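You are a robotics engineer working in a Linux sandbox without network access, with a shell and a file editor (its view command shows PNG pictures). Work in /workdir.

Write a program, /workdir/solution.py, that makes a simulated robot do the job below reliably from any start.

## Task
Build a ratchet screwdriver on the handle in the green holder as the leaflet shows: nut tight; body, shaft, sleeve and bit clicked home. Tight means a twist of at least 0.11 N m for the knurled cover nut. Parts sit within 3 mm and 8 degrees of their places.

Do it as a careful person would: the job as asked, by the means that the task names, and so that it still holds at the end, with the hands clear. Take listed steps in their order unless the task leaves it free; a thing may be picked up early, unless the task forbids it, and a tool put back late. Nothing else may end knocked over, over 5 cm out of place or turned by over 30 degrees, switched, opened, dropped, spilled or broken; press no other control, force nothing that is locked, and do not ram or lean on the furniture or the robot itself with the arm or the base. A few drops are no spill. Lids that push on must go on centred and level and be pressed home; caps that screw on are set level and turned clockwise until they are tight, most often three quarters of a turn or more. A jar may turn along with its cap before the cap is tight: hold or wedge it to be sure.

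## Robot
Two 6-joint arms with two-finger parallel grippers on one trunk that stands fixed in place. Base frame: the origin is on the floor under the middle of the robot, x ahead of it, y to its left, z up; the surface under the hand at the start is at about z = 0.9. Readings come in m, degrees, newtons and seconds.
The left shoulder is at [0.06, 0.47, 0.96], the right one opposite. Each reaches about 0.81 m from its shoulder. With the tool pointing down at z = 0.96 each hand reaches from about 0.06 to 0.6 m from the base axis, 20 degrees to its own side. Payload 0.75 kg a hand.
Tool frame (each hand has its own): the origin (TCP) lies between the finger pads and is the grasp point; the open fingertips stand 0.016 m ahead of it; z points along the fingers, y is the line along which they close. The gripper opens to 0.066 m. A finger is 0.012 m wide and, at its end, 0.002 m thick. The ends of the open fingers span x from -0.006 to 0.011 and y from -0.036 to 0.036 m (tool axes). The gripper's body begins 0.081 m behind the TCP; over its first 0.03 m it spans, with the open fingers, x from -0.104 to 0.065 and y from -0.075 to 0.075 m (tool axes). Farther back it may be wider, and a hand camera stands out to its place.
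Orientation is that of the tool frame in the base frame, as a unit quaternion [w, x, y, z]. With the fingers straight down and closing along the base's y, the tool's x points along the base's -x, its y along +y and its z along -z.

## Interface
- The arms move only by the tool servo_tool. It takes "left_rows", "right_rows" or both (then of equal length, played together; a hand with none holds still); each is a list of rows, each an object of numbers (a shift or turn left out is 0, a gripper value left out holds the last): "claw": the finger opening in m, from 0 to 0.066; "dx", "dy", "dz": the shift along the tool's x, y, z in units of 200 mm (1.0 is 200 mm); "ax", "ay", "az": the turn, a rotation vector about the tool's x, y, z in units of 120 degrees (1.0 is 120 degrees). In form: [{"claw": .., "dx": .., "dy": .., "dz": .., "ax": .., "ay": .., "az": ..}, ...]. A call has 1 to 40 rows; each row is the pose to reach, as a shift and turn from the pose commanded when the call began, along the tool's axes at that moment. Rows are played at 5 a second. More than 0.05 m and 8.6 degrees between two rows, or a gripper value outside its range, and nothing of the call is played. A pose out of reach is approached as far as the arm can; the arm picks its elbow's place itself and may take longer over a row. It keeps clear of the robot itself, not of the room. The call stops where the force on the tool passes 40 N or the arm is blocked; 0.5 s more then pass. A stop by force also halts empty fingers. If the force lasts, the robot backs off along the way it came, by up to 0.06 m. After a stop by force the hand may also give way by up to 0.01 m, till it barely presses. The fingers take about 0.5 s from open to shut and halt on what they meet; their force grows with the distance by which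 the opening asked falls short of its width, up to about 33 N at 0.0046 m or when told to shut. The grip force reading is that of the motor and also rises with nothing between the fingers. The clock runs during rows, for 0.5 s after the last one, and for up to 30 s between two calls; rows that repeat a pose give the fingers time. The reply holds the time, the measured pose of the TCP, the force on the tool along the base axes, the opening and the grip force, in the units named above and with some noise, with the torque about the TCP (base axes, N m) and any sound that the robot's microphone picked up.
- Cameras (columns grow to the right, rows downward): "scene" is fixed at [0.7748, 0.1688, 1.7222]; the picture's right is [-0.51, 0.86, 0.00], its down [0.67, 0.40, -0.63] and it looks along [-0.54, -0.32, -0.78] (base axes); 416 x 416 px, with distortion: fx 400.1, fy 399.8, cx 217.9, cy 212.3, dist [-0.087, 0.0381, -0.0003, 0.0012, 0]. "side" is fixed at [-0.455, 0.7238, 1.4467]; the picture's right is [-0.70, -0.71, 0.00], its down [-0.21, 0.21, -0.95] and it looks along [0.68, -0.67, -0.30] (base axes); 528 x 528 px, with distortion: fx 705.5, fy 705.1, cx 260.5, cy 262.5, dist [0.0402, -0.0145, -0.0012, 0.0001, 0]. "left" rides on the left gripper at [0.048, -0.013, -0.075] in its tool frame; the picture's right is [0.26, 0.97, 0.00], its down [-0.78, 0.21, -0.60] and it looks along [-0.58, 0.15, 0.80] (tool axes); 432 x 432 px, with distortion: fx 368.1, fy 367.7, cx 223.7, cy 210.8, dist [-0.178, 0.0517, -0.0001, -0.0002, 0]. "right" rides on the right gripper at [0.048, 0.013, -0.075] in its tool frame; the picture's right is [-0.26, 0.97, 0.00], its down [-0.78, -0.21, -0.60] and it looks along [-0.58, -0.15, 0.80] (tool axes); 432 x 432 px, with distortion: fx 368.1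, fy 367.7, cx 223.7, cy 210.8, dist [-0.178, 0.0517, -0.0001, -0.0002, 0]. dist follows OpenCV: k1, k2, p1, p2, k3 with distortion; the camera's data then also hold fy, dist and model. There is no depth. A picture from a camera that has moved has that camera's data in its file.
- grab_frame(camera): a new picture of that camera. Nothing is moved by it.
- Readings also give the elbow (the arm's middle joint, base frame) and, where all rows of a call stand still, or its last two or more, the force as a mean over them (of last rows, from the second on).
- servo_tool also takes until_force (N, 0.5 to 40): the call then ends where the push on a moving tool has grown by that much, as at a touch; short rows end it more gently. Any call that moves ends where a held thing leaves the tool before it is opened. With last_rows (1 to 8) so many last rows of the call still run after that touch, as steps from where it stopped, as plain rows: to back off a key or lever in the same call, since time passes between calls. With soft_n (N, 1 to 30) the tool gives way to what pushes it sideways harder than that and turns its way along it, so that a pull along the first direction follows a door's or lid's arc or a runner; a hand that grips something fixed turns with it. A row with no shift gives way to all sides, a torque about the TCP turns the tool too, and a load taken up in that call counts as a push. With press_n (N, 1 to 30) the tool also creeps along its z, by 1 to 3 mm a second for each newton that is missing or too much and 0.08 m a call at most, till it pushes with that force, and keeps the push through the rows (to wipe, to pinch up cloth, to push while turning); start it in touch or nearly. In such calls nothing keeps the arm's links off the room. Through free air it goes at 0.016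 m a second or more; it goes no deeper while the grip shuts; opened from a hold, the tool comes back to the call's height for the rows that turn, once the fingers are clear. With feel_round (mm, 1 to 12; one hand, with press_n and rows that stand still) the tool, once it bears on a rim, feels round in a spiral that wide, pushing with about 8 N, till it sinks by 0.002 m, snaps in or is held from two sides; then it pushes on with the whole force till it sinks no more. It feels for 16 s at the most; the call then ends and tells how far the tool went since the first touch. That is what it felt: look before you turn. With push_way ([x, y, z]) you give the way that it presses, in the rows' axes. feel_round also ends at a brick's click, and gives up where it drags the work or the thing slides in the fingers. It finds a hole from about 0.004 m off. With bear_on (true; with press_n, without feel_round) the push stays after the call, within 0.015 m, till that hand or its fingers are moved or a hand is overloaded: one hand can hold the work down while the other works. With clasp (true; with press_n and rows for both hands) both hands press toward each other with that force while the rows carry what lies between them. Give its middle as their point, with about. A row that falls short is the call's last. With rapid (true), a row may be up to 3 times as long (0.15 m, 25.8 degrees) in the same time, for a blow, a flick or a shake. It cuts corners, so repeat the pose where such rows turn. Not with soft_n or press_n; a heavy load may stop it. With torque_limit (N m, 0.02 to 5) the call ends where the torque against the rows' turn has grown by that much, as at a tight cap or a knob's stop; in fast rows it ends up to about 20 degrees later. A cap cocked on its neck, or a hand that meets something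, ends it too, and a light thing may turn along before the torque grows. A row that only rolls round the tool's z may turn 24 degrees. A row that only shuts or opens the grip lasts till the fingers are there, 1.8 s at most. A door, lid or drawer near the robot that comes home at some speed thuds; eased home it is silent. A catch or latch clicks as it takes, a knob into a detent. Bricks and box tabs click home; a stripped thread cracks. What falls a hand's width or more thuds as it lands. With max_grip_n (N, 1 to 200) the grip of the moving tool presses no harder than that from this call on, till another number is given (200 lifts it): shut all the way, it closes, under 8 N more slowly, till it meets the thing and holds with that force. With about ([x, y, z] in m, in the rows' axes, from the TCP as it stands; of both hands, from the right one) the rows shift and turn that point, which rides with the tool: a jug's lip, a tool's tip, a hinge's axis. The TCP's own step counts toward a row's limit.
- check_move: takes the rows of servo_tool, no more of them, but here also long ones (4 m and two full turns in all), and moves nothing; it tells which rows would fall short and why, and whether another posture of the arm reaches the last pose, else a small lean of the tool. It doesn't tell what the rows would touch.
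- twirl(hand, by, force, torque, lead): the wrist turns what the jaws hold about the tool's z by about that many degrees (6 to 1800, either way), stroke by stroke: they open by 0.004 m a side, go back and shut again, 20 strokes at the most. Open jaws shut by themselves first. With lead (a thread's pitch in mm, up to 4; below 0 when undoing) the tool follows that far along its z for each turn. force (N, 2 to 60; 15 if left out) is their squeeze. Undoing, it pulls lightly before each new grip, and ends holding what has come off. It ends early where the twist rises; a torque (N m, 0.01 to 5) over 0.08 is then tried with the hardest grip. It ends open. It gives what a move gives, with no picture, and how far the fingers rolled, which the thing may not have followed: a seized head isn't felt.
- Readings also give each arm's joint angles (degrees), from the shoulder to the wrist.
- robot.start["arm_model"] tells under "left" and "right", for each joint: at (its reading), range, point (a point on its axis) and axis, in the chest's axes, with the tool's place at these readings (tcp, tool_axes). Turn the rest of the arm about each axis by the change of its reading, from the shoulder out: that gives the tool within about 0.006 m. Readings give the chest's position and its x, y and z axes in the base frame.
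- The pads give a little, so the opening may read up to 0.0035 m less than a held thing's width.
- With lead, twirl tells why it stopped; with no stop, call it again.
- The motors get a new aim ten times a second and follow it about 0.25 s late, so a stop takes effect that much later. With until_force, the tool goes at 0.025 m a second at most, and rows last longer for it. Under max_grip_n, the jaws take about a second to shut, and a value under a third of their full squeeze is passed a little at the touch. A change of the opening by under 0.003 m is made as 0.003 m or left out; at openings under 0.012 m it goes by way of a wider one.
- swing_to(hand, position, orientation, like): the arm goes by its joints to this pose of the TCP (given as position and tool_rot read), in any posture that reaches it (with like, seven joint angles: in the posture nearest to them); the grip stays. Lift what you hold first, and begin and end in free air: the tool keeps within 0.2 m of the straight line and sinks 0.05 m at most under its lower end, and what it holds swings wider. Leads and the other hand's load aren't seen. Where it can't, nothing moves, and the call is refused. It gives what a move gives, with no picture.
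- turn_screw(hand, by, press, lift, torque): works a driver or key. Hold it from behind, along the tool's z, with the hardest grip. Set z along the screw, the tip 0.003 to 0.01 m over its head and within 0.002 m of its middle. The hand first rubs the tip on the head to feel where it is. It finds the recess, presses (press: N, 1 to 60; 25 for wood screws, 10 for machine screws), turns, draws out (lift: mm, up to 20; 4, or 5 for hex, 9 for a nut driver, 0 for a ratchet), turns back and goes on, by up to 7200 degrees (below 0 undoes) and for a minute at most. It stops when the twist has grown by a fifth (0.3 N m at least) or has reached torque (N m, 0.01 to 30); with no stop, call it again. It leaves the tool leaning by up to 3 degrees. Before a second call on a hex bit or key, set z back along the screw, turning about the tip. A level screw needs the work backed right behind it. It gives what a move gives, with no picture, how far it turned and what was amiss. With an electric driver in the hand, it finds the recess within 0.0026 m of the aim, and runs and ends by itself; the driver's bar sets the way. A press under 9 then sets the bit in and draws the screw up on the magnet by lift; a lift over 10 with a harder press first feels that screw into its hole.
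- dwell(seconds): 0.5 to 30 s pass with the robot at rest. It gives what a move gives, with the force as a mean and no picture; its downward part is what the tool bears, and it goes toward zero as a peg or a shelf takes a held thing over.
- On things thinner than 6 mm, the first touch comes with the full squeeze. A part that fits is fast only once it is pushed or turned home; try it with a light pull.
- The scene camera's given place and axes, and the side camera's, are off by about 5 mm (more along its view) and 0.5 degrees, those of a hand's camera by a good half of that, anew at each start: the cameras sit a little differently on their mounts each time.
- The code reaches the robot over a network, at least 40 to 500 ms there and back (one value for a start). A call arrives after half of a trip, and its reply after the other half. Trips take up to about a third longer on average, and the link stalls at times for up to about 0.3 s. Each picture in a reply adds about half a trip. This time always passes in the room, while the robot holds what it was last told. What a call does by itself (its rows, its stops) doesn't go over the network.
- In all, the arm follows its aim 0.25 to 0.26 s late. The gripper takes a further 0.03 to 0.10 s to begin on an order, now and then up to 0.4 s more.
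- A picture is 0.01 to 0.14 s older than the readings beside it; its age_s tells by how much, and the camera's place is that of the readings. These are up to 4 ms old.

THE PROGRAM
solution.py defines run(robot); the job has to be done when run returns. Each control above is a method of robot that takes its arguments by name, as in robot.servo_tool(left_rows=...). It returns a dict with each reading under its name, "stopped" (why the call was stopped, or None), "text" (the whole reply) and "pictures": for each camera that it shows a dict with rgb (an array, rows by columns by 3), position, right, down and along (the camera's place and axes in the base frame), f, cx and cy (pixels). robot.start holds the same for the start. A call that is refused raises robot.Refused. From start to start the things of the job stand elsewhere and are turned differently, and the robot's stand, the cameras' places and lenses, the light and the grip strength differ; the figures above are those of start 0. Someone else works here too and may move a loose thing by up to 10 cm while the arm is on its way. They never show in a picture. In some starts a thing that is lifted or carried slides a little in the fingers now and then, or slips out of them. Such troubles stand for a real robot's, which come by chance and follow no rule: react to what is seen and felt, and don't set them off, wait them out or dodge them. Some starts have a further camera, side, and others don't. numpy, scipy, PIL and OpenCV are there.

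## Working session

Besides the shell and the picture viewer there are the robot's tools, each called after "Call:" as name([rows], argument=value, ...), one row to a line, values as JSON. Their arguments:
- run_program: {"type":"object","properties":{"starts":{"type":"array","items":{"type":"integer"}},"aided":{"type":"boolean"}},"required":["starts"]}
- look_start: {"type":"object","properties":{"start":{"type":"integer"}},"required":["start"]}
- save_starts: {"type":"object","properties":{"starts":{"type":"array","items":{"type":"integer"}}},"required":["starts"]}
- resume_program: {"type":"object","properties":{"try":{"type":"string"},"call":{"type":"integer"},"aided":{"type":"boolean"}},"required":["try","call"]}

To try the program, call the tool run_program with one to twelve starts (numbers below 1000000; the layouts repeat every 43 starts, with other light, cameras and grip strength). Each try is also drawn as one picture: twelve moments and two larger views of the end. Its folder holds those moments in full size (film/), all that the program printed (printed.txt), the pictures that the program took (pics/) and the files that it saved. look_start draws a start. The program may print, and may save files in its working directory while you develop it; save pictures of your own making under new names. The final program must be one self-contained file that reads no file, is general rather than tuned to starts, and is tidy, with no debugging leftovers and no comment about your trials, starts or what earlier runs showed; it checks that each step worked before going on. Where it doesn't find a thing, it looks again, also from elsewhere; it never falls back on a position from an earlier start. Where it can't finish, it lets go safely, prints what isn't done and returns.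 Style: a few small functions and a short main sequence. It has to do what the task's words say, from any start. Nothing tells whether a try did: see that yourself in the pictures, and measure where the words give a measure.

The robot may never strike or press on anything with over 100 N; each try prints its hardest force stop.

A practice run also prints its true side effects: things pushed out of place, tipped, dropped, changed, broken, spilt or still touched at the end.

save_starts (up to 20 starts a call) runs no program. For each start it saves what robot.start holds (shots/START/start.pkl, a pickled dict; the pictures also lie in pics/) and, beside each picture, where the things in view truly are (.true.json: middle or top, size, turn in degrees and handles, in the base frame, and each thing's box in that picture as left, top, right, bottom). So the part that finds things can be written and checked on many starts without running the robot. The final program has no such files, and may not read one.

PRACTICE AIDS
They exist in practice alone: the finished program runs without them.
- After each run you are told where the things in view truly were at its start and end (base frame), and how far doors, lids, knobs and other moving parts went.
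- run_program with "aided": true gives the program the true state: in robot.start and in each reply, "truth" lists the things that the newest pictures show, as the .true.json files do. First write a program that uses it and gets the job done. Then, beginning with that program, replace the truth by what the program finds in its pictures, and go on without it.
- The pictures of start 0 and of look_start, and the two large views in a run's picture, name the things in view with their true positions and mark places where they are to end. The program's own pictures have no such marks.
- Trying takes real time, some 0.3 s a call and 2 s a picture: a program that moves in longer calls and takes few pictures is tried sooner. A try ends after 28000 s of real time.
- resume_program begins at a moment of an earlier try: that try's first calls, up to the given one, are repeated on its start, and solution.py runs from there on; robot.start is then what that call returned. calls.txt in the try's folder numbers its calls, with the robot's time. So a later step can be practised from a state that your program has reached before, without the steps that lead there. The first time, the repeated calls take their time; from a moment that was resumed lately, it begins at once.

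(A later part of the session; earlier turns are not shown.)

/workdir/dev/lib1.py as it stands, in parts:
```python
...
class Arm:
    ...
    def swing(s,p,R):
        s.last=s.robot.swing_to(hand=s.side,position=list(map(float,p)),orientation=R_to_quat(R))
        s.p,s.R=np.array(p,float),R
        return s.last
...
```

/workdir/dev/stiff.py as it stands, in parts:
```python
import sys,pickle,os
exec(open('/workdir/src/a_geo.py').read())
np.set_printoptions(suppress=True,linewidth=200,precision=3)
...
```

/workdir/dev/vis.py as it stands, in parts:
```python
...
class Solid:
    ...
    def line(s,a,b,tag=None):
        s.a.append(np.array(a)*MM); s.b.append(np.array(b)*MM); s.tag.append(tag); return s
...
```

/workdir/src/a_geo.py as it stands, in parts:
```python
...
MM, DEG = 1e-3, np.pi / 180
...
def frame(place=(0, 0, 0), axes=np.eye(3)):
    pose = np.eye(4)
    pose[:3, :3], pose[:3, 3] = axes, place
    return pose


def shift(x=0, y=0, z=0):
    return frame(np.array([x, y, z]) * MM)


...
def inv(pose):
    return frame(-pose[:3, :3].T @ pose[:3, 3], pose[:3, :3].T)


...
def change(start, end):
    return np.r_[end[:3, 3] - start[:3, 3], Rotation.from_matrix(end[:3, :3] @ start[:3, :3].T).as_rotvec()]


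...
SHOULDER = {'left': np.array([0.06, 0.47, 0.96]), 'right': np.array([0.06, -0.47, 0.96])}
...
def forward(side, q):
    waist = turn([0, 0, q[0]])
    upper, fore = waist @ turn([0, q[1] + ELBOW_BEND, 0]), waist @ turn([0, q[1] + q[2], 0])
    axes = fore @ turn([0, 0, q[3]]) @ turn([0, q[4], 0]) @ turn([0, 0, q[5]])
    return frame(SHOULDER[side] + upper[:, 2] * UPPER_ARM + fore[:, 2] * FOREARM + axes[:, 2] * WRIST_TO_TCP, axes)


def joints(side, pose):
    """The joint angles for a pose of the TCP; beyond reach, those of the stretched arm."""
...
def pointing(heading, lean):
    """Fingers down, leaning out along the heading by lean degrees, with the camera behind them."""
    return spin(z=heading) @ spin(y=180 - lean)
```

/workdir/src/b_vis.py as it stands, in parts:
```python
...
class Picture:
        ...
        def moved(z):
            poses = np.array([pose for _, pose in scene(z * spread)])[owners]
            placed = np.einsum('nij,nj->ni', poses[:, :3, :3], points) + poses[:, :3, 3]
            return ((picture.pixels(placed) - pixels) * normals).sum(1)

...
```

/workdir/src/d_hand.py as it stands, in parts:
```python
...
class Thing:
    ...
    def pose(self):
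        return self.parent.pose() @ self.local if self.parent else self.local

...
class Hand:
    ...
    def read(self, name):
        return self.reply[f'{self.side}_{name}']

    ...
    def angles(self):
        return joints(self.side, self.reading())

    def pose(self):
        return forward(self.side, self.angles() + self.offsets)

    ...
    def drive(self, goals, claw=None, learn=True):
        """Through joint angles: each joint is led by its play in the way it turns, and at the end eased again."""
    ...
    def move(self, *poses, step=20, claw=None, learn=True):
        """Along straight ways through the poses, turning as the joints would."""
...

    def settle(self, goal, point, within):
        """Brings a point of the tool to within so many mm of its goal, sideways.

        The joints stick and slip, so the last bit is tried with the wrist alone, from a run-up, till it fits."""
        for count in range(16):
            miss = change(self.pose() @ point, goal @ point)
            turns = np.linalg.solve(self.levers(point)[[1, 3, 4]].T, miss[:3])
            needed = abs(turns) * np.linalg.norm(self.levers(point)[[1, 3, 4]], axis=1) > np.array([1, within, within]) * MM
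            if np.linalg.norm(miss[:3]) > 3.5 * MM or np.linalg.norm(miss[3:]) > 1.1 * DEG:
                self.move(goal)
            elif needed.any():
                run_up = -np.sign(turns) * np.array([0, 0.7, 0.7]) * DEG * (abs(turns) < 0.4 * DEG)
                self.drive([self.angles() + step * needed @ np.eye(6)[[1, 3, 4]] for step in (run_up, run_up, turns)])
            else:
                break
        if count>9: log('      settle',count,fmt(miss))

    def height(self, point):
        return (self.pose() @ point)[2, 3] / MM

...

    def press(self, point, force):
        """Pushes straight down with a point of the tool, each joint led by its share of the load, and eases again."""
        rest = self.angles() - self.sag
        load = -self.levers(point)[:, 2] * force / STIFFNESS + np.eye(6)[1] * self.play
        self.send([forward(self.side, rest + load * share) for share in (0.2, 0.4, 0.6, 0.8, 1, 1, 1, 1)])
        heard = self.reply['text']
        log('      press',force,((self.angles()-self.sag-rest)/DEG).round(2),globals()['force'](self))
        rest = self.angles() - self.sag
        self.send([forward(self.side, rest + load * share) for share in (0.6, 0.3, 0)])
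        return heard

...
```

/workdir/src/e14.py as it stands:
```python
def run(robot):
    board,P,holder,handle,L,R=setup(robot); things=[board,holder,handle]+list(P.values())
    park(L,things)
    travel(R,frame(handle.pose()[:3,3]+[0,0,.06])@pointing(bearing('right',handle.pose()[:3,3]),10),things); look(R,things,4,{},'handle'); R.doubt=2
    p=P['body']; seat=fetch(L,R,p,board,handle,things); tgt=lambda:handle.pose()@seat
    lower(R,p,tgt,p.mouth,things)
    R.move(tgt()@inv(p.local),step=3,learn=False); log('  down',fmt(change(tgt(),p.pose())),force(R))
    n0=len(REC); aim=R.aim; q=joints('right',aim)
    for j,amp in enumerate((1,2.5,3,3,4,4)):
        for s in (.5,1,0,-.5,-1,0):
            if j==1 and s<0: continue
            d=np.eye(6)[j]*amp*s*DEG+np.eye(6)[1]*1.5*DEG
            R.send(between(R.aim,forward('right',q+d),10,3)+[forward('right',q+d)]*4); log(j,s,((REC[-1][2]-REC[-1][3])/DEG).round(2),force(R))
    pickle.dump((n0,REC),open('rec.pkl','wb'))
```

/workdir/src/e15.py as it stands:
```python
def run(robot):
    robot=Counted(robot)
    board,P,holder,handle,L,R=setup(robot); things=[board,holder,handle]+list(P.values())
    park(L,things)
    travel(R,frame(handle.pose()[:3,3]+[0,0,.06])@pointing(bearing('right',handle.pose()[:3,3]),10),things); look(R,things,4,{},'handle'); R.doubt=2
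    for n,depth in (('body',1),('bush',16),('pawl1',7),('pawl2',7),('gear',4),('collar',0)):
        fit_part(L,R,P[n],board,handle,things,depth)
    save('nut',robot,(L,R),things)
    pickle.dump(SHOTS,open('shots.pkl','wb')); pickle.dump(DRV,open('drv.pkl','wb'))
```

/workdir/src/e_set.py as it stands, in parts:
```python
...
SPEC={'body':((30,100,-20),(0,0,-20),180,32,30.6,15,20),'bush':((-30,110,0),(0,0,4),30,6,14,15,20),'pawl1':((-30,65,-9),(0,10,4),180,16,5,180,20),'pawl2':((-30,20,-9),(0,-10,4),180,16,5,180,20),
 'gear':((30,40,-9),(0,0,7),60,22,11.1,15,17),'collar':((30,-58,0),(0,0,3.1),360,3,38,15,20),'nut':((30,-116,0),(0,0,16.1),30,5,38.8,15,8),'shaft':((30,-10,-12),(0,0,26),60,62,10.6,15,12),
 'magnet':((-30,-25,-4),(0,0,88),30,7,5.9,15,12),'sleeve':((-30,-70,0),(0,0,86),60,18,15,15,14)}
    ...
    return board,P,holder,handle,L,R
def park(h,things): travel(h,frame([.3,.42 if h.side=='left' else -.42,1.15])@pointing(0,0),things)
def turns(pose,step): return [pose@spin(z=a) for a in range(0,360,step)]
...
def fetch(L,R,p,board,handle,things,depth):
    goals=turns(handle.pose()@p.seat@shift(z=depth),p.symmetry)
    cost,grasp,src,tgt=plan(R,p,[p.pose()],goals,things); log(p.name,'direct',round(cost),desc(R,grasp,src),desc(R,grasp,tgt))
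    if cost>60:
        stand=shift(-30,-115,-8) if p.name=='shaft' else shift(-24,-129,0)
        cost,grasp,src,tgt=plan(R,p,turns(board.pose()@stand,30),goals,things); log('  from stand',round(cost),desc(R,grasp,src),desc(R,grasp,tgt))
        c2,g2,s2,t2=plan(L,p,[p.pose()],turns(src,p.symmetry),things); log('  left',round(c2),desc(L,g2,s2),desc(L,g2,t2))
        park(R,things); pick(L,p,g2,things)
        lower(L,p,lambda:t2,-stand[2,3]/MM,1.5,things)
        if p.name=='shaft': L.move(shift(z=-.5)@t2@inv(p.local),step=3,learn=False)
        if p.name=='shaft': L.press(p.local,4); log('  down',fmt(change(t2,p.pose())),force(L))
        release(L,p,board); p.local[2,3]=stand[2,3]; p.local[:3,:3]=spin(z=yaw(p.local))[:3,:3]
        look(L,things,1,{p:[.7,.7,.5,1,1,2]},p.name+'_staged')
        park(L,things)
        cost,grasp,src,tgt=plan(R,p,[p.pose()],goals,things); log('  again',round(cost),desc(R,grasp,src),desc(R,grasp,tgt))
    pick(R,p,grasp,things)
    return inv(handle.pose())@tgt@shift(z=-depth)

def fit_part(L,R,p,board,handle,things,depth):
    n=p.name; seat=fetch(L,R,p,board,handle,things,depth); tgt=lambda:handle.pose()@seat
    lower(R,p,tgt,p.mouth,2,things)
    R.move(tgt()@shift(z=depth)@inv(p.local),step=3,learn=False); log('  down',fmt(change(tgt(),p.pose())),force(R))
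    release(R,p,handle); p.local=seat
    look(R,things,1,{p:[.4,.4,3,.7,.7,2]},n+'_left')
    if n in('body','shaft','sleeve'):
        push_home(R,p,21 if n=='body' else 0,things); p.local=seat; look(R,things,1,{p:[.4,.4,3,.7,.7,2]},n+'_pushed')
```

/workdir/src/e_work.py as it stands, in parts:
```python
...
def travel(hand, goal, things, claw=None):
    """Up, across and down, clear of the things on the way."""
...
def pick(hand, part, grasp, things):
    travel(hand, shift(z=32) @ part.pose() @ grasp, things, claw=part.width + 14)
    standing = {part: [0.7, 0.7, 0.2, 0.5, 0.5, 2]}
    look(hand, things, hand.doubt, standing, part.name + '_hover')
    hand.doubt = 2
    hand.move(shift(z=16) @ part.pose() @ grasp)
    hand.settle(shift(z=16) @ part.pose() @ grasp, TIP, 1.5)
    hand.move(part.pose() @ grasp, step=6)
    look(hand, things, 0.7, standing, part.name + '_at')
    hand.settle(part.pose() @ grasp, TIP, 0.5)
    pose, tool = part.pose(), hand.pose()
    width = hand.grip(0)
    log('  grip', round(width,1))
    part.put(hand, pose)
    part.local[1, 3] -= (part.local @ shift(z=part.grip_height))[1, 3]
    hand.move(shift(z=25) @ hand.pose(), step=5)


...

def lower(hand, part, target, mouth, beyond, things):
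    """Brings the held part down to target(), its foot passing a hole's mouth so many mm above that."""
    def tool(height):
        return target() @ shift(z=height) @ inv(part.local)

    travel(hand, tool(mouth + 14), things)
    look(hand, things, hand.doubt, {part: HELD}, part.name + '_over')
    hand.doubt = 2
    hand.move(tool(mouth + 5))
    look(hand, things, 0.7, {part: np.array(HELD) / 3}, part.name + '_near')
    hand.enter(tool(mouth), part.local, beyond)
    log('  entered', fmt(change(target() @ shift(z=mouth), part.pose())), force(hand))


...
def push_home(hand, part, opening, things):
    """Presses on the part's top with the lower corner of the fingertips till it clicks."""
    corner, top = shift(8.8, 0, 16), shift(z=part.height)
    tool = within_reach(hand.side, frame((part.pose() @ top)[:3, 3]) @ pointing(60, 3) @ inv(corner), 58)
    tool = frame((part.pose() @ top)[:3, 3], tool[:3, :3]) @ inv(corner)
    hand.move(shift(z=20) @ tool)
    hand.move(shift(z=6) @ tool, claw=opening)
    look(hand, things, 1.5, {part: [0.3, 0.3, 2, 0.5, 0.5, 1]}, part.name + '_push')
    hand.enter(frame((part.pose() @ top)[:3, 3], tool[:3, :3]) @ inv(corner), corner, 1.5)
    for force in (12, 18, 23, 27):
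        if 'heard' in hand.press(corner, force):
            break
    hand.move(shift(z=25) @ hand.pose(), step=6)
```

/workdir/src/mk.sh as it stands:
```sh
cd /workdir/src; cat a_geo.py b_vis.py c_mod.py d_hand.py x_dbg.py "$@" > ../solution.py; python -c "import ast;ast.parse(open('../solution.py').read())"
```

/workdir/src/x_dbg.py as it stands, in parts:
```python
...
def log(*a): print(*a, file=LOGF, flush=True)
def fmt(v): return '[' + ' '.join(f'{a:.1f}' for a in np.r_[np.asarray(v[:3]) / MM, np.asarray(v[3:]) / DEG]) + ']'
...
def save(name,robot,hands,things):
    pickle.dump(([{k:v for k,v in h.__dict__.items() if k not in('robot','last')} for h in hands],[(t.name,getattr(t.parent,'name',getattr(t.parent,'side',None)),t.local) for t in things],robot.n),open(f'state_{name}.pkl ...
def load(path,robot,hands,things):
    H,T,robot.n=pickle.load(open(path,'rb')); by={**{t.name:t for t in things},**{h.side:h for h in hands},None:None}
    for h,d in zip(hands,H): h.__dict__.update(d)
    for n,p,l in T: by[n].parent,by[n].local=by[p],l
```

Call:
run_program(starts=[3], aided=true)

```text
start 3: the program ran to its end; ended at 800 s after 443 calls; force stops 0; side effects: none; picture: runs/014_start3/film.png
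truly, at the start (base frame, m): small bronze bush middle [0.332, 0.205, 0.931], turned -90.0 degrees; steel pawl middle [0.332, 0.16, 0.929], turned -90.0 degrees; steel pawl middle [0.332, 0.115, 0.929], turned -90.0 degrees; ratchet gear middle [0.392, 0.136, 0.932], turned -90.0 degrees; fluted selector collar middle [0.392, 0.038, 0.932], turned -90.0 degrees; rod magnet middle [0.332, 0.07, 0.928], turned -90.0 degrees; ratchet body middle [0.392, 0.196, 0.927], turned -90.0 degrees; knurled cover nut middle [0.392, -0.02, 0.934], turned -90.0 degrees; screwdriver shaft middle [0.392, 0.086, 0.95], turned -90.0 degrees; bit holder sleeve middle [0.332, 0.025, 0.94], turned -90.0 degrees; new cross-head bit middle [0.356, -0.079, 0.903], turned -97.0 degrees; bare screwdriver handle middle [0.373, -0.17, 0.962], turned -90.0 degrees; beige parts board middle [0.362, 0.095, 0.912], turned -90.0 degrees; screwdriver leaflet middle [0.571, -0.199, 1.033], turned -86.0 degrees
truly, at the end (base frame, m): small bronze bush middle [0.374, -0.168, 1.025], turned -120.0 degrees; steel pawl middle [0.374, -0.159, 1.033], turned 91.0 degrees; steel pawl middle [0.374, -0.176, 1.039], turned 89.0 degrees; ratchet gear middle [0.377, -0.172, 1.05], turned -74.0 degrees; fluted selector collar middle [0.374, -0.172, 1.04], turned -100.0 degrees; rod magnet middle [0.332, 0.07, 0.928], turned -90.0 degrees; ratchet body middle [0.374, -0.168, 1.017], turned -90.0 degrees; knurled cover nut middle [0.392, -0.021, 0.934], turned -90.0 degrees; screwdriver shaft middle [0.392, 0.085, 0.95], turned -90.0 degrees; bit holder sleeve middle [0.332, 0.025, 0.94], turned -90.0 degrees; new cross-head bit middle [0.356, -0.079, 0.903], turned -97.0 degrees; bare screwdriver handle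 middle [0.373, -0.17, 0.962], turned -90.0 degrees; screwdriver leaflet middle [0.571, -0.199, 1.033], turned -86.0 degrees; beige parts board middle [0.362, 0.095, 0.912], turned -90.0 degrees; deep nineteen millimetre socket middle [0.374, -0.581, 0.938], turned -99.0 degrees; deep twenty-four millimetre socket middle [0.449, -0.581, 0.938], turned -79.0 degrees
```

```bash
cd /workdir; grep -v -e _hover -e _at -e _over -e _near -e grip runs/014_start3/log.txt | cut -c1-170
```

```text
   look 1 handle [0.5 -2.8 -0.3 1.2 1.9 1.2] all 0.78 TRUE [0.373, -0.17] y-90 t0 z[0.908, 1.015]
body direct 462 [64. 64. 11. -3. 96. 19.] [44.  8. 84.  0. 79. -1.]
  from stand 3 [58. 26. 70. -2. 74. 14.] [44.  8. 84.  0. 79. -1.]
  left 17 [-36.   5. 106. -10.  51.  30.] [-61.  31.  63.   0.  66.  -1.]
      settle 15 [-0.1 -0.2 0.5 -0.5 0.1 0.3]
      settle 12 [0.3 -0.2 0.4 -0.4 -0.1 -0.2]
      enter 0 -0.8
      enter 1.5 -1.0
  entered [0.4 -0.5 -1.0 0.4 -0.3 0.2] [-0.3, 2.9, -1.9] [-0.18, -0.14, 0.02] 0.0298 
   look 6 body_staged [-0.4 0.4 0.1 -0.0 0.1 -0.0] all 0.69 body:0.70/280 [0.1 0.1 -0.9 -0.1 -0.7 0.2] TRUE [0.338, -0.034] y-90 t0 z[0.925, 0.969]
  again 3 [59. 26. 71. -3. 73. 14.] [44.  8. 84.  0. 79. -1.]
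      enter 0 -2.68
  entered [0.7 0.6 -2.7 -0.3 1.1 -0.1] [1.0, 1.5, 0.6] [-0.02, 0.05, 0.01] 0.0296 
  down [1.2 1.0 0.4 0.1 -0.1 -0.1] [2.7, 3.6, 4.1] [-0.23, 0.14, 0.01] 0.0296 
   look 11 body_left [-0.1 -0.3 0.2 0.1 -0.0 0.0] all 0.73 body:0.70/280 [0.1 0.2 0.7 -0.0 0.1 0.0] TRUE [0.373, -0.17] y-90 t0 z[0.997, 1.041]
   look 12 body_push [-0.4 -0.0 0.4 -0.0 -0.1 -0.2] all 0.65 body:0.58/264 [0.2 0.0 -0.1 -0.0 -0.3 -0.2] TRUE [0.373, -0.17] y-90 t0 z[0.997, 1.041]
      settle 15 [-0.0 -0.1 -0.5 -0.1 -0.3 -0.0]
      enter 0 0.29
      enter 1.5 0.29
      enter 3 0.29
      press 12 [-0.14  0.14  0.08  0.04 -0.11 -0.13] [-0.3, 0.6, 23.2] [-0.33, 0.22, -0.01] 0.0206  heard: snap
   look 13 body_pushed [-0.1 -0.4 -0.3 0.1 0.0 0.1] all 0.67 body:0.63/274 [0.3 -0.1 -0.9 0.4 -0.7 0.2] TRUE [0.373, -0.17] y-90 t0 z[0.995, 1.039]
bush direct 461 [68. 64. 11.  1. 95. -7.] [44.  8. 81.  0. 81. -1.]
  from stand 3 [58. 27. 74. -2. 70. 14.] [44.  8. 81.  0. 81. -1.]
  left 14 [-44.  -4. 119.  -0.  45.   1.] [-59.  32.  66.  -6.  62.  18.]
      settle 10 [0.3 0.3 -0.3 -0.4 0.4 0.7]
      settle 15 [0.8 -1.2 1.3 -0.3 0.3 -0.1]
      enter 0 -0.46
      enter 1.5 -0.46
      enter 3 -0.47
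  entered [-0.3 -0.5 -0.5 0.1 -0.5 0.1] [-2.1, 2.8, 0.6] [-0.17, -0.16, 0.01] 0.0129 
   look 18 bush_staged [-0.1 -0.4 -0.5 0.1 -0.3 0.2] all 0.66 bush:0.87/101 [-0.2 -0.3 -0.5 0.4 -0.2 0.0] TRUE [0.338, -0.034] y-121 t0 z[0.925, 0.937]
  again 3 [58. 27. 74. -3. 69. 14.] [44.  8. 81.  0. 81. -1.]
      settle 12 [-0.5 -1.3 0.4 0.3 0.7 -0.1]
      enter 0 -2.49
  entered [0.5 0.2 -2.5 0.1 -0.2 0.2] [1.0, 1.0, -1.1] [0.17, -0.1, 0.02] 0.0131 
  down [-0.0 0.4 16.1 0.3 0.0 0.1] [0.8, 0.7, -1.3] [0.07, -0.15, -0.04] 0.0131 
   look 23 bush_left [-0.1 -0.4 0.1 -0.1 0.1 0.0] all 0.64 bush:0.62/43 [0.5 -0.3 -2.1 0.2 0.4 -0.0] TRUE [0.373, -0.171] y-123 t0 z[1.019, 1.031]
pawl1 direct 468 [ 69.  63.  11. -10. 102.  67.] [48. 11. 76. -7. 86. 48.]
  from stand 5 [57. 26. 73.  0. 71. -3.] [48. 11. 76. -7. 86. 48.]
  left 40 [-57.   6. 106.  20.  58. -66.] [-55.  41.  49. -18.  82.  67.]
      settle 15 [-1.6 1.4 -3.2 0.1 0.2 0.1]
      enter 0 1.19
      enter 1.5 0.9
      enter 3 4.83
  entered [1.8 -3.4 4.8 -0.6 -0.5 0.0] [-5.4, 6.9, -1.6] [-0.1, -0.07, 0.03] 0.0037 
   look 28 pawl1_staged [-0.2 0.5 -0.1 0.0 0.0 -0.0] all 0.78 pawl1:0.72/65 [0.1 -0.0 0.1 0.3 0.3 0.4] TRUE [0.34, -0.037] y150 t0 z[0.925, 0.952] | [0.332, 0.115] y-90 t
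  again 6 [57. 30. 67. -0. 78. -3.] [46. 14. 72. -4. 91. 46.]
      settle 15 [-0.2 -0.3 -1.0 0.5 -0.1 -0.0]
      enter 0 -2.77
  entered [0.6 0.6 -2.8 -1.0 0.5 -0.1] [2.5, 2.3, 2.7] [-0.08, 0.17, 0.02] 0.0037 
  down [0.1 1.1 6.6 0.1 0.1 0.1] [4.6, 3.5, 3.4] [-0.14, 0.14, -0.03] 0.0037 
   look 33 pawl1_left [-0.1 0.2 0.1 0.1 -0.0 0.0] all 0.68 pawl1:0.73/29 [0.1 0.3 -1.2 -0.3 0.0 1.4] TRUE [0.373, -0.16] y91 t0 z[1.019, 1.046] | [0.332, 0.115] y-90 t0 z
pawl2 direct 467 [ 68.  62.  11.  -9. 102.  65.] [46.  8. 80. -7. 85. 46.]
  from stand 5 [57. 26. 73.  0. 71. -3.] [46.  8. 80. -7. 85. 46.]
  left 40 [-60.  13.  97.  20.  62. -69.] [-55.  41.  49. -18.  82.  67.]
      settle 15 [-0.1 -0.4 0.9 -0.3 0.1 0.3]
      enter 0 0.46
      enter 1.5 -0.12
      enter 3 0.18
  entered [-0.6 -2.7 0.2 -0.3 -0.2 -0.1] [-3.4, 4.6, -0.8] [0.05, 0.03, -0.05] 0.0037 
   look 38 pawl2_staged [-0.1 0.2 0.0 -0.0 -0.0 -0.0] all 0.77 pawl2:0.70/68 [0.0 0.3 0.1 0.4 0.1 0.5] TRUE [0.373, -0.16] y91 t0 z[1.019, 1.046] | [0.338, -0.037] y150 t
  again 6 [57. 30. 67. -0. 78. -3.] [44. 11. 76. -3. 89. 44.]
      settle 12 [0.1 0.2 -0.1 0.5 0.7 -0.3]
      enter 0 -2.07
  entered [-0.7 0.6 -2.1 -0.2 0.1 0.0] [1.7, 1.6, 0.6] [-0.11, 0.07, -0.01] 0.0037 
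  down [-0.0 1.2 11.3 0.7 -0.4 0.1] [3.1, 3.1, 6.3] [-0.04, 0.12, 0.01] 0.0037 
   look 43 pawl2_left [-0.4 -0.7 0.2 -0.0 0.1 -0.1] all 0.57 pawl2:0.26/30 [0.0 -0.2 -3.8 0.3 0.0 1.5] TRUE [0.373, -0.16] y91 t0 z[1.019, 1.046] | [0.373, -0.178] y90 t5
gear direct 310 [ 55.  53.  34.  25.  61. -41.] [ 50. -10. 109. -18.  44.  29.]
  from stand 3 [58. 26. 71. -2. 72. 14.] [44.  8. 80.  0. 82. -1.]
  left 14 [-43.  12.  97.  -7.  52.  21.] [-61.  31.  65.   0.  64.  -1.]
      enter 0 0.15
      enter 1.5 0.25
      enter 3 0.14
  entered [0.8 0.3 0.1 0.8 0.3 -0.2] [-2.0, 5.4, -1.1] [-0.17, -0.12, -0.01] 0.01 
   look 48 gear_staged [0.1 0.1 -0.8 -0.1 -0.5 0.2] all 0.68 gear:0.70/97 [-0.5 -0.0 -0.2 -0.6 -1.0 -0.1] TRUE [0.338, -0.033] y-89 t0 z[0.925, 0.956]
  again 3 [59. 27. 71. -4. 72. 15.] [44.  8. 80.  0. 82. -1.]
      settle 10 [-0.2 -0.1 0.1 -0.0 0.0 -0.1]
      enter 0 -0.93
      enter 1.5 -1.92
  entered [0.4 0.0 -1.9 -0.3 0.2 0.1] [0.1, 0.8, -1.0] [0.06, -0.02, 0.0] 0.0099 
  down [0.4 0.9 14.0 1.2 -1.1 0.1] [3.6, 4.3, 10.4] [-0.1, 0.17, 0.0] 0.0099 
   look 53 gear_left [0.2 -0.4 0.2 -0.0 0.2 -0.1] all 0.52 gear:0.25/66 [-0.0 -0.2 -1.1 0.3 -0.1 0.1] TRUE [0.371, -0.173] y-76 t35 z[1.03, 1.066]
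collar direct 21 [59. 36. 62. -7. 58. 16.] [ 43.  -2. 100.   1.  57.  -2.]
      settle 15 [-0.1 0.7 -0.1 -0.7 -0.9 -0.1]
      enter 0 1.5
      enter 1.5 1.08
      enter 3 1.06
  entered [3.8 0.6 1.1 -0.1 -0.7 -0.1] [-1.8, -2.5, 8.3] [-0.16, 0.16, 0.02] 0.0377 
  down [5.0 0.8 16.9 1.7 -2.1 0.1] [-0.7, -3.2, 14.8] [0.16, -0.22, -0.05] 0.0377 
   look 58 collar_left [-1.5 -0.1 0.2 -0.0 -0.1 -0.3] all 0.40 collar:0.21/117 [-0.0 -0.0 -3.1 0.4 -0.1 0.0] TRUE [0.374, -0.172] y-100 t30 z[1.024, 1.056]
SAVED nut call 443
```

```bash
cd /workdir; cat > dev/lead.py <<'E'
import sys,pickle
exec(open('/workdir/src/a_geo.py').read())
import matplotlib; matplotlib.use('Agg'); import matplotlib.pyplot as plt
D=pickle.load(open(sys.argv[1],'rb'))
fig,ax=plt.subplots(4,6,figsize=(21,12))
for r,side in enumerate(('left','right')):
    S=[d for d in D if d[0]==side]
    g,w,sag,pl,q,q0=[np.array([d[k] for d in S])/(DEG if k!=2 else 1) for k in range(1,7)]
    lead=g-sag+w*pl-q; moved=abs(q-q0)>.06
    reach=np.array([np.linalg.norm(forward(side,a*DEG)[:2,3]-SHOULDER[side][:2]) for a in q])
    for j in range(6):
        a=ax[2*r,j]; t=np.arange(len(S))
        for sgn,c in ((1,'r'),(-1,'b')):
            m=(w[:,j]==sgn)&moved[:,j]; big=abs(q-q0)[:,j]>1.5
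            a.plot(t[m&big],lead[m&big,j],c+'o',ms=4); a.plot(t[m&~big],lead[m&~big,j],c+'.',ms=3)
            m2=(w[:,j]==sgn)&~moved[:,j]; a.plot(t[m2],lead[m2,j],c+'x',ms=3,alpha=.5)
            ax[2*r+1,j].plot(reach[m&big],lead[m&big,j],c+'o',ms=4);ax[2*r+1,j].plot(reach[m&~big],lead[m&~big,j],c+'.',ms=3)
        a.plot(t,-sag[:,j]+pl[:,j],'r',lw=.5);a.plot(t,-sag[:,j]-pl[:,j],'b',lw=.5); a.set_title(f'{side} {j}')
plt.tight_layout(); plt.savefig('/workdir/v/a.png',dpi=75)
E
python dev/lead.py runs/014_start3/drv.pkl
```

```text
Traceback (most recent call last):
  File "/workdir/dev/lead.py", line 3, in <module>
    import matplotlib; matplotlib.use('Agg'); import matplotlib.pyplot as plt
    ^^^^^^^^^^^^^^^^^
ModuleNotFoundError: No module named 'matplotlib'
```

View /workdir/v/a.png

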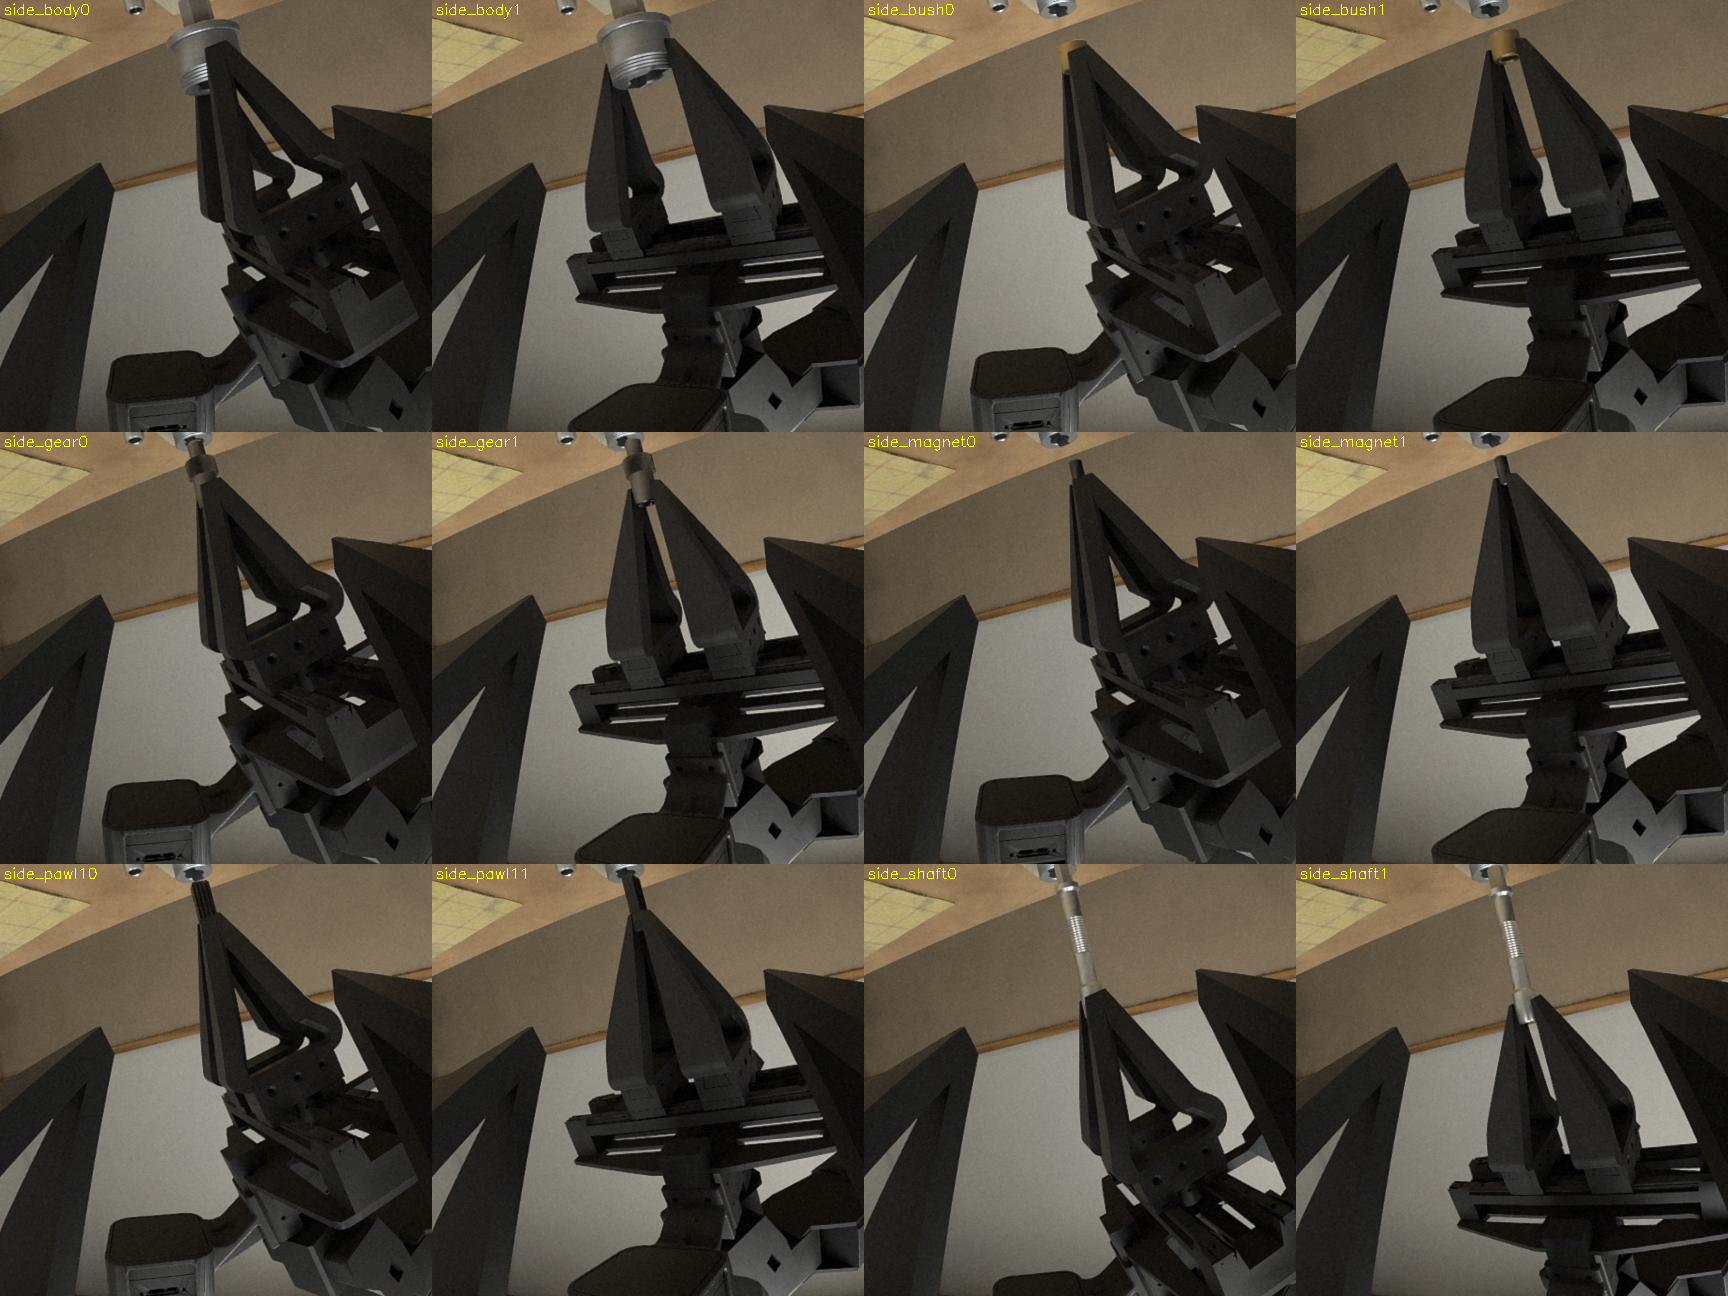

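```bash
cd /workdir; cat > dev/plot.py <<'E'
import numpy as np,cv2
def panel(series,title,w=300,h=230):
    im=np.full((h,w,3),255,np.uint8); X=np.concatenate([s[0] for s in series]); Y=np.concatenate([s[1] for s in series])
    x0,x1,y0,y1=X.min(),X.max()+1e-9,*np.percentile(Y,[.5,99.5]); y1+=1e-9
    P=lambda x,y:(int(35+(x-x0)/(x1-x0)*(w-40)),int(h-15-(y-y0)/(y1-y0)*(h-30)))
    for y in np.linspace(y0,y1,5): cv2.line(im,P(x0,y),P(x1,y),(225,)*3); cv2.putText(im,'%.2f'%y,(0,P(x0,y)[1]+3),0,.33,(0,0,0))
    for x in np.linspace(x0,x1,4): cv2.putText(im,'%.2f'%x,(P(x,y0)[0]-20,h-3),0,.33,(0,0,0))
    for x,y,c,r in series:
        for a,b in zip(x,y): cv2.circle(im,P(a,b),r,c,-1)
    cv2.putText(im,title,(40,10),0,.4,(0,0,0)); return im
E
cat > dev/lead.py <<'E'
import sys,pickle
exec(open('/workdir/src/a_geo.py').read())
from plot import panel
D=pickle.load(open(sys.argv[1],'rb')); rows=[]
for side in ('left','right'):
    S=[d for d in D if d[0]==side]
    g,w,sag,pl,q,q0=[np.array([d[k] for d in S])/(DEG if k!=2 else 1) for k in range(1,7)]
    lead=g-sag+w*pl-q; moved=abs(q-q0)>.06; t=np.arange(len(S))
    reach=np.array([np.linalg.norm(forward(side,a*DEG)[:2,3]-SHOULDER[side][:2]) for a in q]); A=[];B=[]
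    for j in range(5):
        s1=[(t,-sag[:,j]+pl[:,j],(180,180,255),1),(t,-sag[:,j]-pl[:,j],(255,200,150),1)];s2=[]
        for sgn,c in ((1,(0,0,255)),(-1,(255,0,0))):
            m=(w[:,j]==sgn)&moved[:,j]; big=abs(q-q0)[:,j]>1.5; m2=(w[:,j]==sgn)&~moved[:,j]
            s1+=[(t[m&big],lead[m&big,j],c,3),(t[m&~big],lead[m&~big,j],c,2),(t[m2],lead[m2,j],(0,170,0),2)]
            s2+=[(reach[m&big],lead[m&big,j],c,3),(reach[m&~big],lead[m&~big,j],c,1)]
        A.append(panel(s1,f'{side} {j} vs time'));B.append(panel(s2,'vs reach'))
    rows+=[np.hstack(A),np.hstack(B)]
cv2.imwrite('/workdir/v/a.png',np.vstack(rows))
E
python dev/lead.py runs/014_start3/drv.pkl
```

```text
(no output)
```

View /workdir/v/a.png

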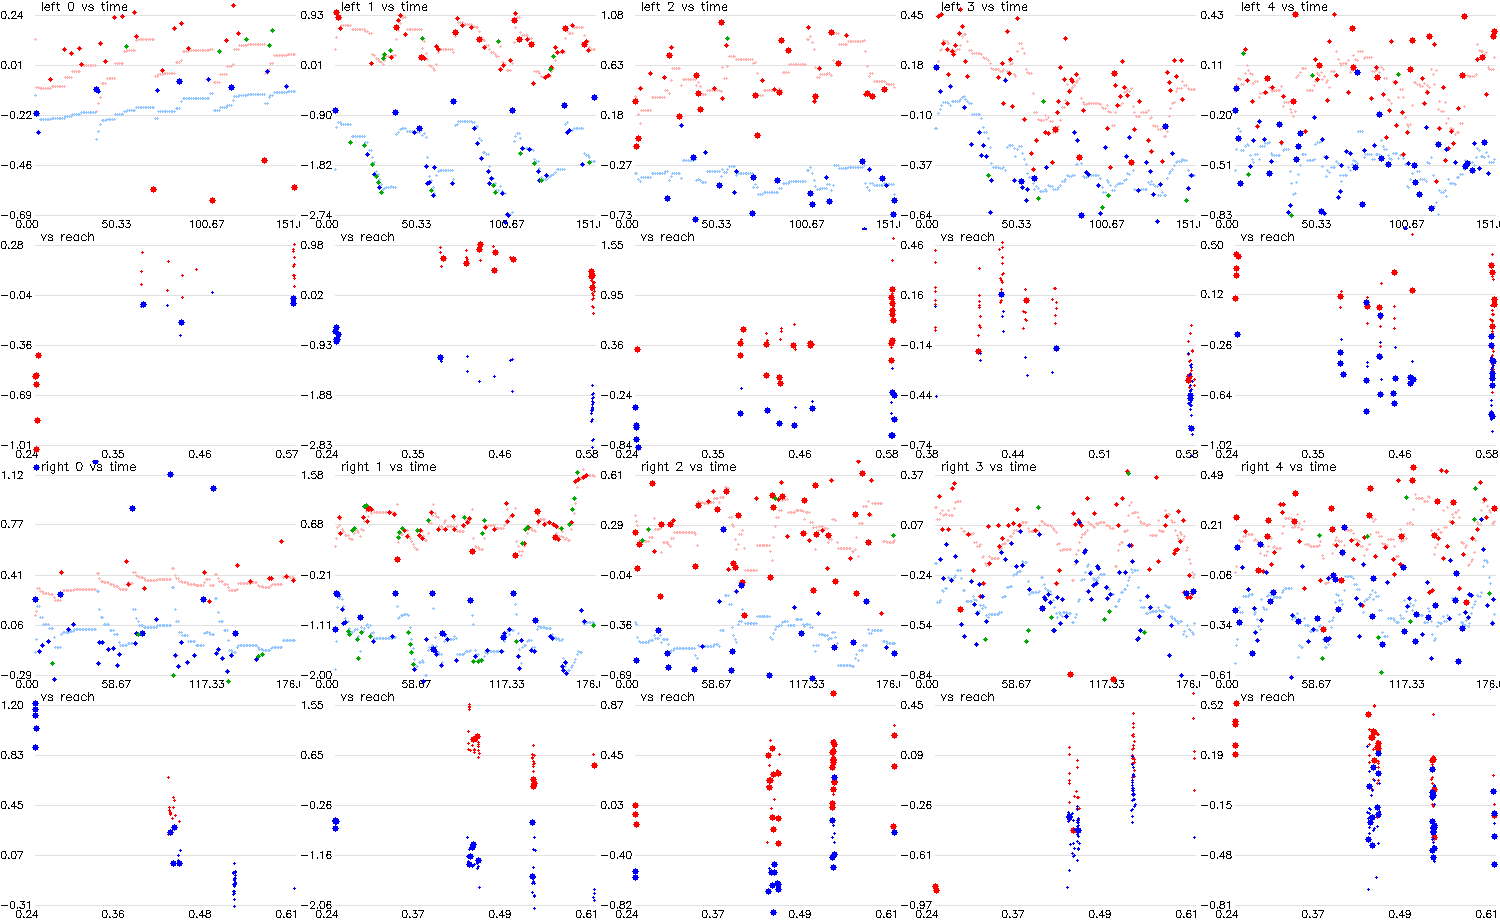

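```bash
cd /workdir/src; python - <<'E'
s=open('d_hand.py').read()
i=s.index("    def settle("); j=s.index("    def press(")
s=s[:i]+'''    def swing(self, pose):
        """Through free air to a pose; this also makes sure where the arm is told to be."""
        rotation = np.roll(Rotation.from_matrix(pose[:3, :3]).as_quat(), 1)
        self.reply = self.robot.swing_to(hand=self.side, position=pose[:3, 3].tolist(), orientation=rotation.tolist())
        self.aim = pose

    def settle(self, goal, point, within, slack=1):
        """Brings a point of the tool to its goal: within so many mm sideways, and slack mm in height.

        The joints stick and slip, so the last bit is tried with the wrist alone, from a run-up, till it fits."""
        for count in range(20):
            miss, levers = change(self.pose() @ point, goal @ point), self.levers(point)[[1, 3, 4]]
            turns = np.linalg.solve(levers.T, miss[:3])
            misses = abs(turns) * np.linalg.norm(levers, axis=1) / MM
            needed = misses > np.array([slack, within, within]) * max(1, count / 10)
            if misses[1:].max() > 3 or misses[0] > 5 or np.linalg.norm(miss[3:]) > 1.3 * DEG:
                self.move(goal)
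            elif needed.any():
                run_up = -np.sign(turns) * np.array([0, 0.7, 0.7]) * DEG * (abs(turns) < 0.4 * DEG)
                self.drive([self.angles() + step * needed @ np.eye(6)[[1, 3, 4]] for step in (run_up, run_up, turns)])
            else:
                break
        CNT.append(count)
        if count>9: log('      settle',count,fmt(miss))

    def above(self, goal, point):
        return (self.pose() @ point - goal @ point)[2, 3] / MM

    def dip(self, goal, point):
        """Down by the shoulder alone, so that no other joint slips, to the goal's height or till held up."""
        per_mm = np.eye(6)[1] * MM / np.linalg.norm(self.levers(point)[1])
        for extra in (0, 1.5, 3):
            rest = self.above(goal, point)
            if rest > 0.5:
                self.drive([self.angles() + per_mm * (rest + extra) * share for share in (0.3, 0.6, 1)], learn=False)

    def enter(self, goal, point):
        """Lines up a point of the tool so that the shoulder alone takes it through its goal, and does so."""
        per_mm = np.eye(6)[1] * MM / np.linalg.norm(self.levers(point)[1])
        self.settle(forward(self.side, joints(self.side, goal) - 4 * per_mm), point, 0.3, 2)
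        self.dip(shift(z=-2) @ goal, point)

    def sink(self, goal, point):
        """Straight down in short stages to the goal or till held up; returns how many mm are left."""
        extra = 0
        while (rest := self.above(goal, point)) > 0.8 and extra < 7:
            self.move(shift(z=max(rest - 5, 0) - extra) @ goal, step=2, learn=False)
            extra = 0 if rest - self.above(goal, point) > 1 else extra + 2.5
        return rest

'''+s[j:]
open('d_hand.py','w').write(s)
s=open('e_work.py').read()
s=s.replace("def lower(hand, part, target, mouth, beyond, things):","def lower(hand, part, target, mouth, things, exact=True):")
s=s.replace("""    hand.enter(tool(mouth), part.local, beyond)
""","""    if exact: hand.enter(tool(mouth), part.local)
    else: hand.dip(tool(mouth-1.5), part.local)
""").replace("corner, 1.5)","corner)").replace("TIP, 1.5)","TIP, 1.5, 3)")
open('e_work.py','w').write(s)
s=open('e_set.py').read()
s=s.replace("-stand[2,3]/MM,1.5,things)","-stand[2,3]/MM,things,p.name=='shaft')").replace("lower(R,p,tgt,p.mouth,2,things)","lower(R,p,tgt,p.mouth,things)")
s=s.replace("L.move(shift(z=-.5)@t2@inv(p.local),step=3,learn=False)","L.sink(shift(z=-6)@t2@inv(p.local),p.local)").replace("L.press(p.local,4); ","")
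s=s.replace("R.move(tgt()@shift(z=depth)@inv(p.local),step=3,learn=False);","R.sink(shift(y=np.sign(seat[1,3].round(3))*1.3)@tgt()@shift(z=depth)@inv(p.local),p.local);")
s=s.replace("60,22,11.1,15,17)","60,22,11.1,15,15)")
s=s.replace("def park(h,things): travel(h,frame([.3,.42 if h.side=='left' else -.42,1.15])@pointing(0,0),things)","def rest(h): return frame([.3,.42 if h.side=='left' else -.42,1.15])@pointing(0,0)\ndef park(h,things): travel(h,rest(h),things)")
open('e_set.py','w').write(s)
s=open('x_dbg.py').read().replace("DRV=[]","DRV=[]; CNT=[]"); open('x_dbg.py','w').write(s)
s=open('e15.py').read().replace("    park(L,things)\n","    L.swing(rest(L)); R.swing(rest(R))\n").replace("    save(","    log(CNT); save("); open('e15.py','w').write(s)
E
sh mk.sh e_work.py e_set.py e15.py
```

```text
(no output)
```

Call:
run_program(starts=[3], aided=true)

```text
start 3: the program ran to its end; ended at 579 s after 312 calls; force stops 0; side effects: none; picture: runs/015_start3/film.png
truly, at the start (base frame, m): small bronze bush middle [0.332, 0.205, 0.931], turned -90.0 degrees; steel pawl middle [0.332, 0.16, 0.929], turned -90.0 degrees; steel pawl middle [0.332, 0.115, 0.929], turned -90.0 degrees; ratchet gear middle [0.392, 0.136, 0.932], turned -90.0 degrees; fluted selector collar middle [0.392, 0.038, 0.932], turned -90.0 degrees; rod magnet middle [0.332, 0.07, 0.928], turned -90.0 degrees; ratchet body middle [0.392, 0.196, 0.927], turned -90.0 degrees; knurled cover nut middle [0.392, -0.02, 0.934], turned -90.0 degrees; screwdriver shaft middle [0.392, 0.086, 0.95], turned -90.0 degrees; bit holder sleeve middle [0.332, 0.025, 0.94], turned -90.0 degrees; new cross-head bit middle [0.356, -0.079, 0.903], turned -97.0 degrees; bare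 screwdriver handle middle [0.373, -0.17, 0.962], turned -90.0 degrees; beige parts board middle [0.362, 0.095, 0.912], turned -90.0 degrees; screwdriver leaflet middle [0.571, -0.199, 1.033], turned -86.0 degrees
truly, at the end (base frame, m): small bronze bush middle [0.374, -0.168, 1.025], turned -125.0 degrees; steel pawl middle [0.374, -0.158, 1.033], turned 90.0 degrees; steel pawl middle [0.375, -0.178, 1.033], turned 89.0 degrees; ratchet gear middle [0.375, -0.167, 1.038], turned -89.0 degrees; fluted selector collar middle [0.375, -0.167, 1.026], turned -92.0 degrees; rod magnet middle [0.332, 0.07, 0.928], turned -90.0 degrees; ratchet body middle [0.374, -0.168, 1.017], turned -90.0 degrees; knurled cover nut middle [0.392, -0.02, 0.934], turned -90.0 degrees; screwdriver shaft middle [0.392, 0.085, 0.95], turned -90.0 degrees; bit holder sleeve middle [0.332, 0.025, 0.94], turned -90.0 degrees; new cross-head bit middle [0.356, -0.079, 0.903], turned -97.0 degrees; bare screwdriver handle middle [0.373, -0.17, 0.962], turned -90.0 degrees; screwdriver leaflet middle [0.571, -0.199, 1.033], turned -86.0 degrees; beige parts board middle [0.362, 0.095, 0.912], turned -90.0 degrees; deep nineteen millimetre socket middle [0.374, -0.581, 0.938], turned -99.0 degrees; deep twenty-four millimetre socket middle [0.449, -0.581, 0.938], turned -79.0 degrees
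```

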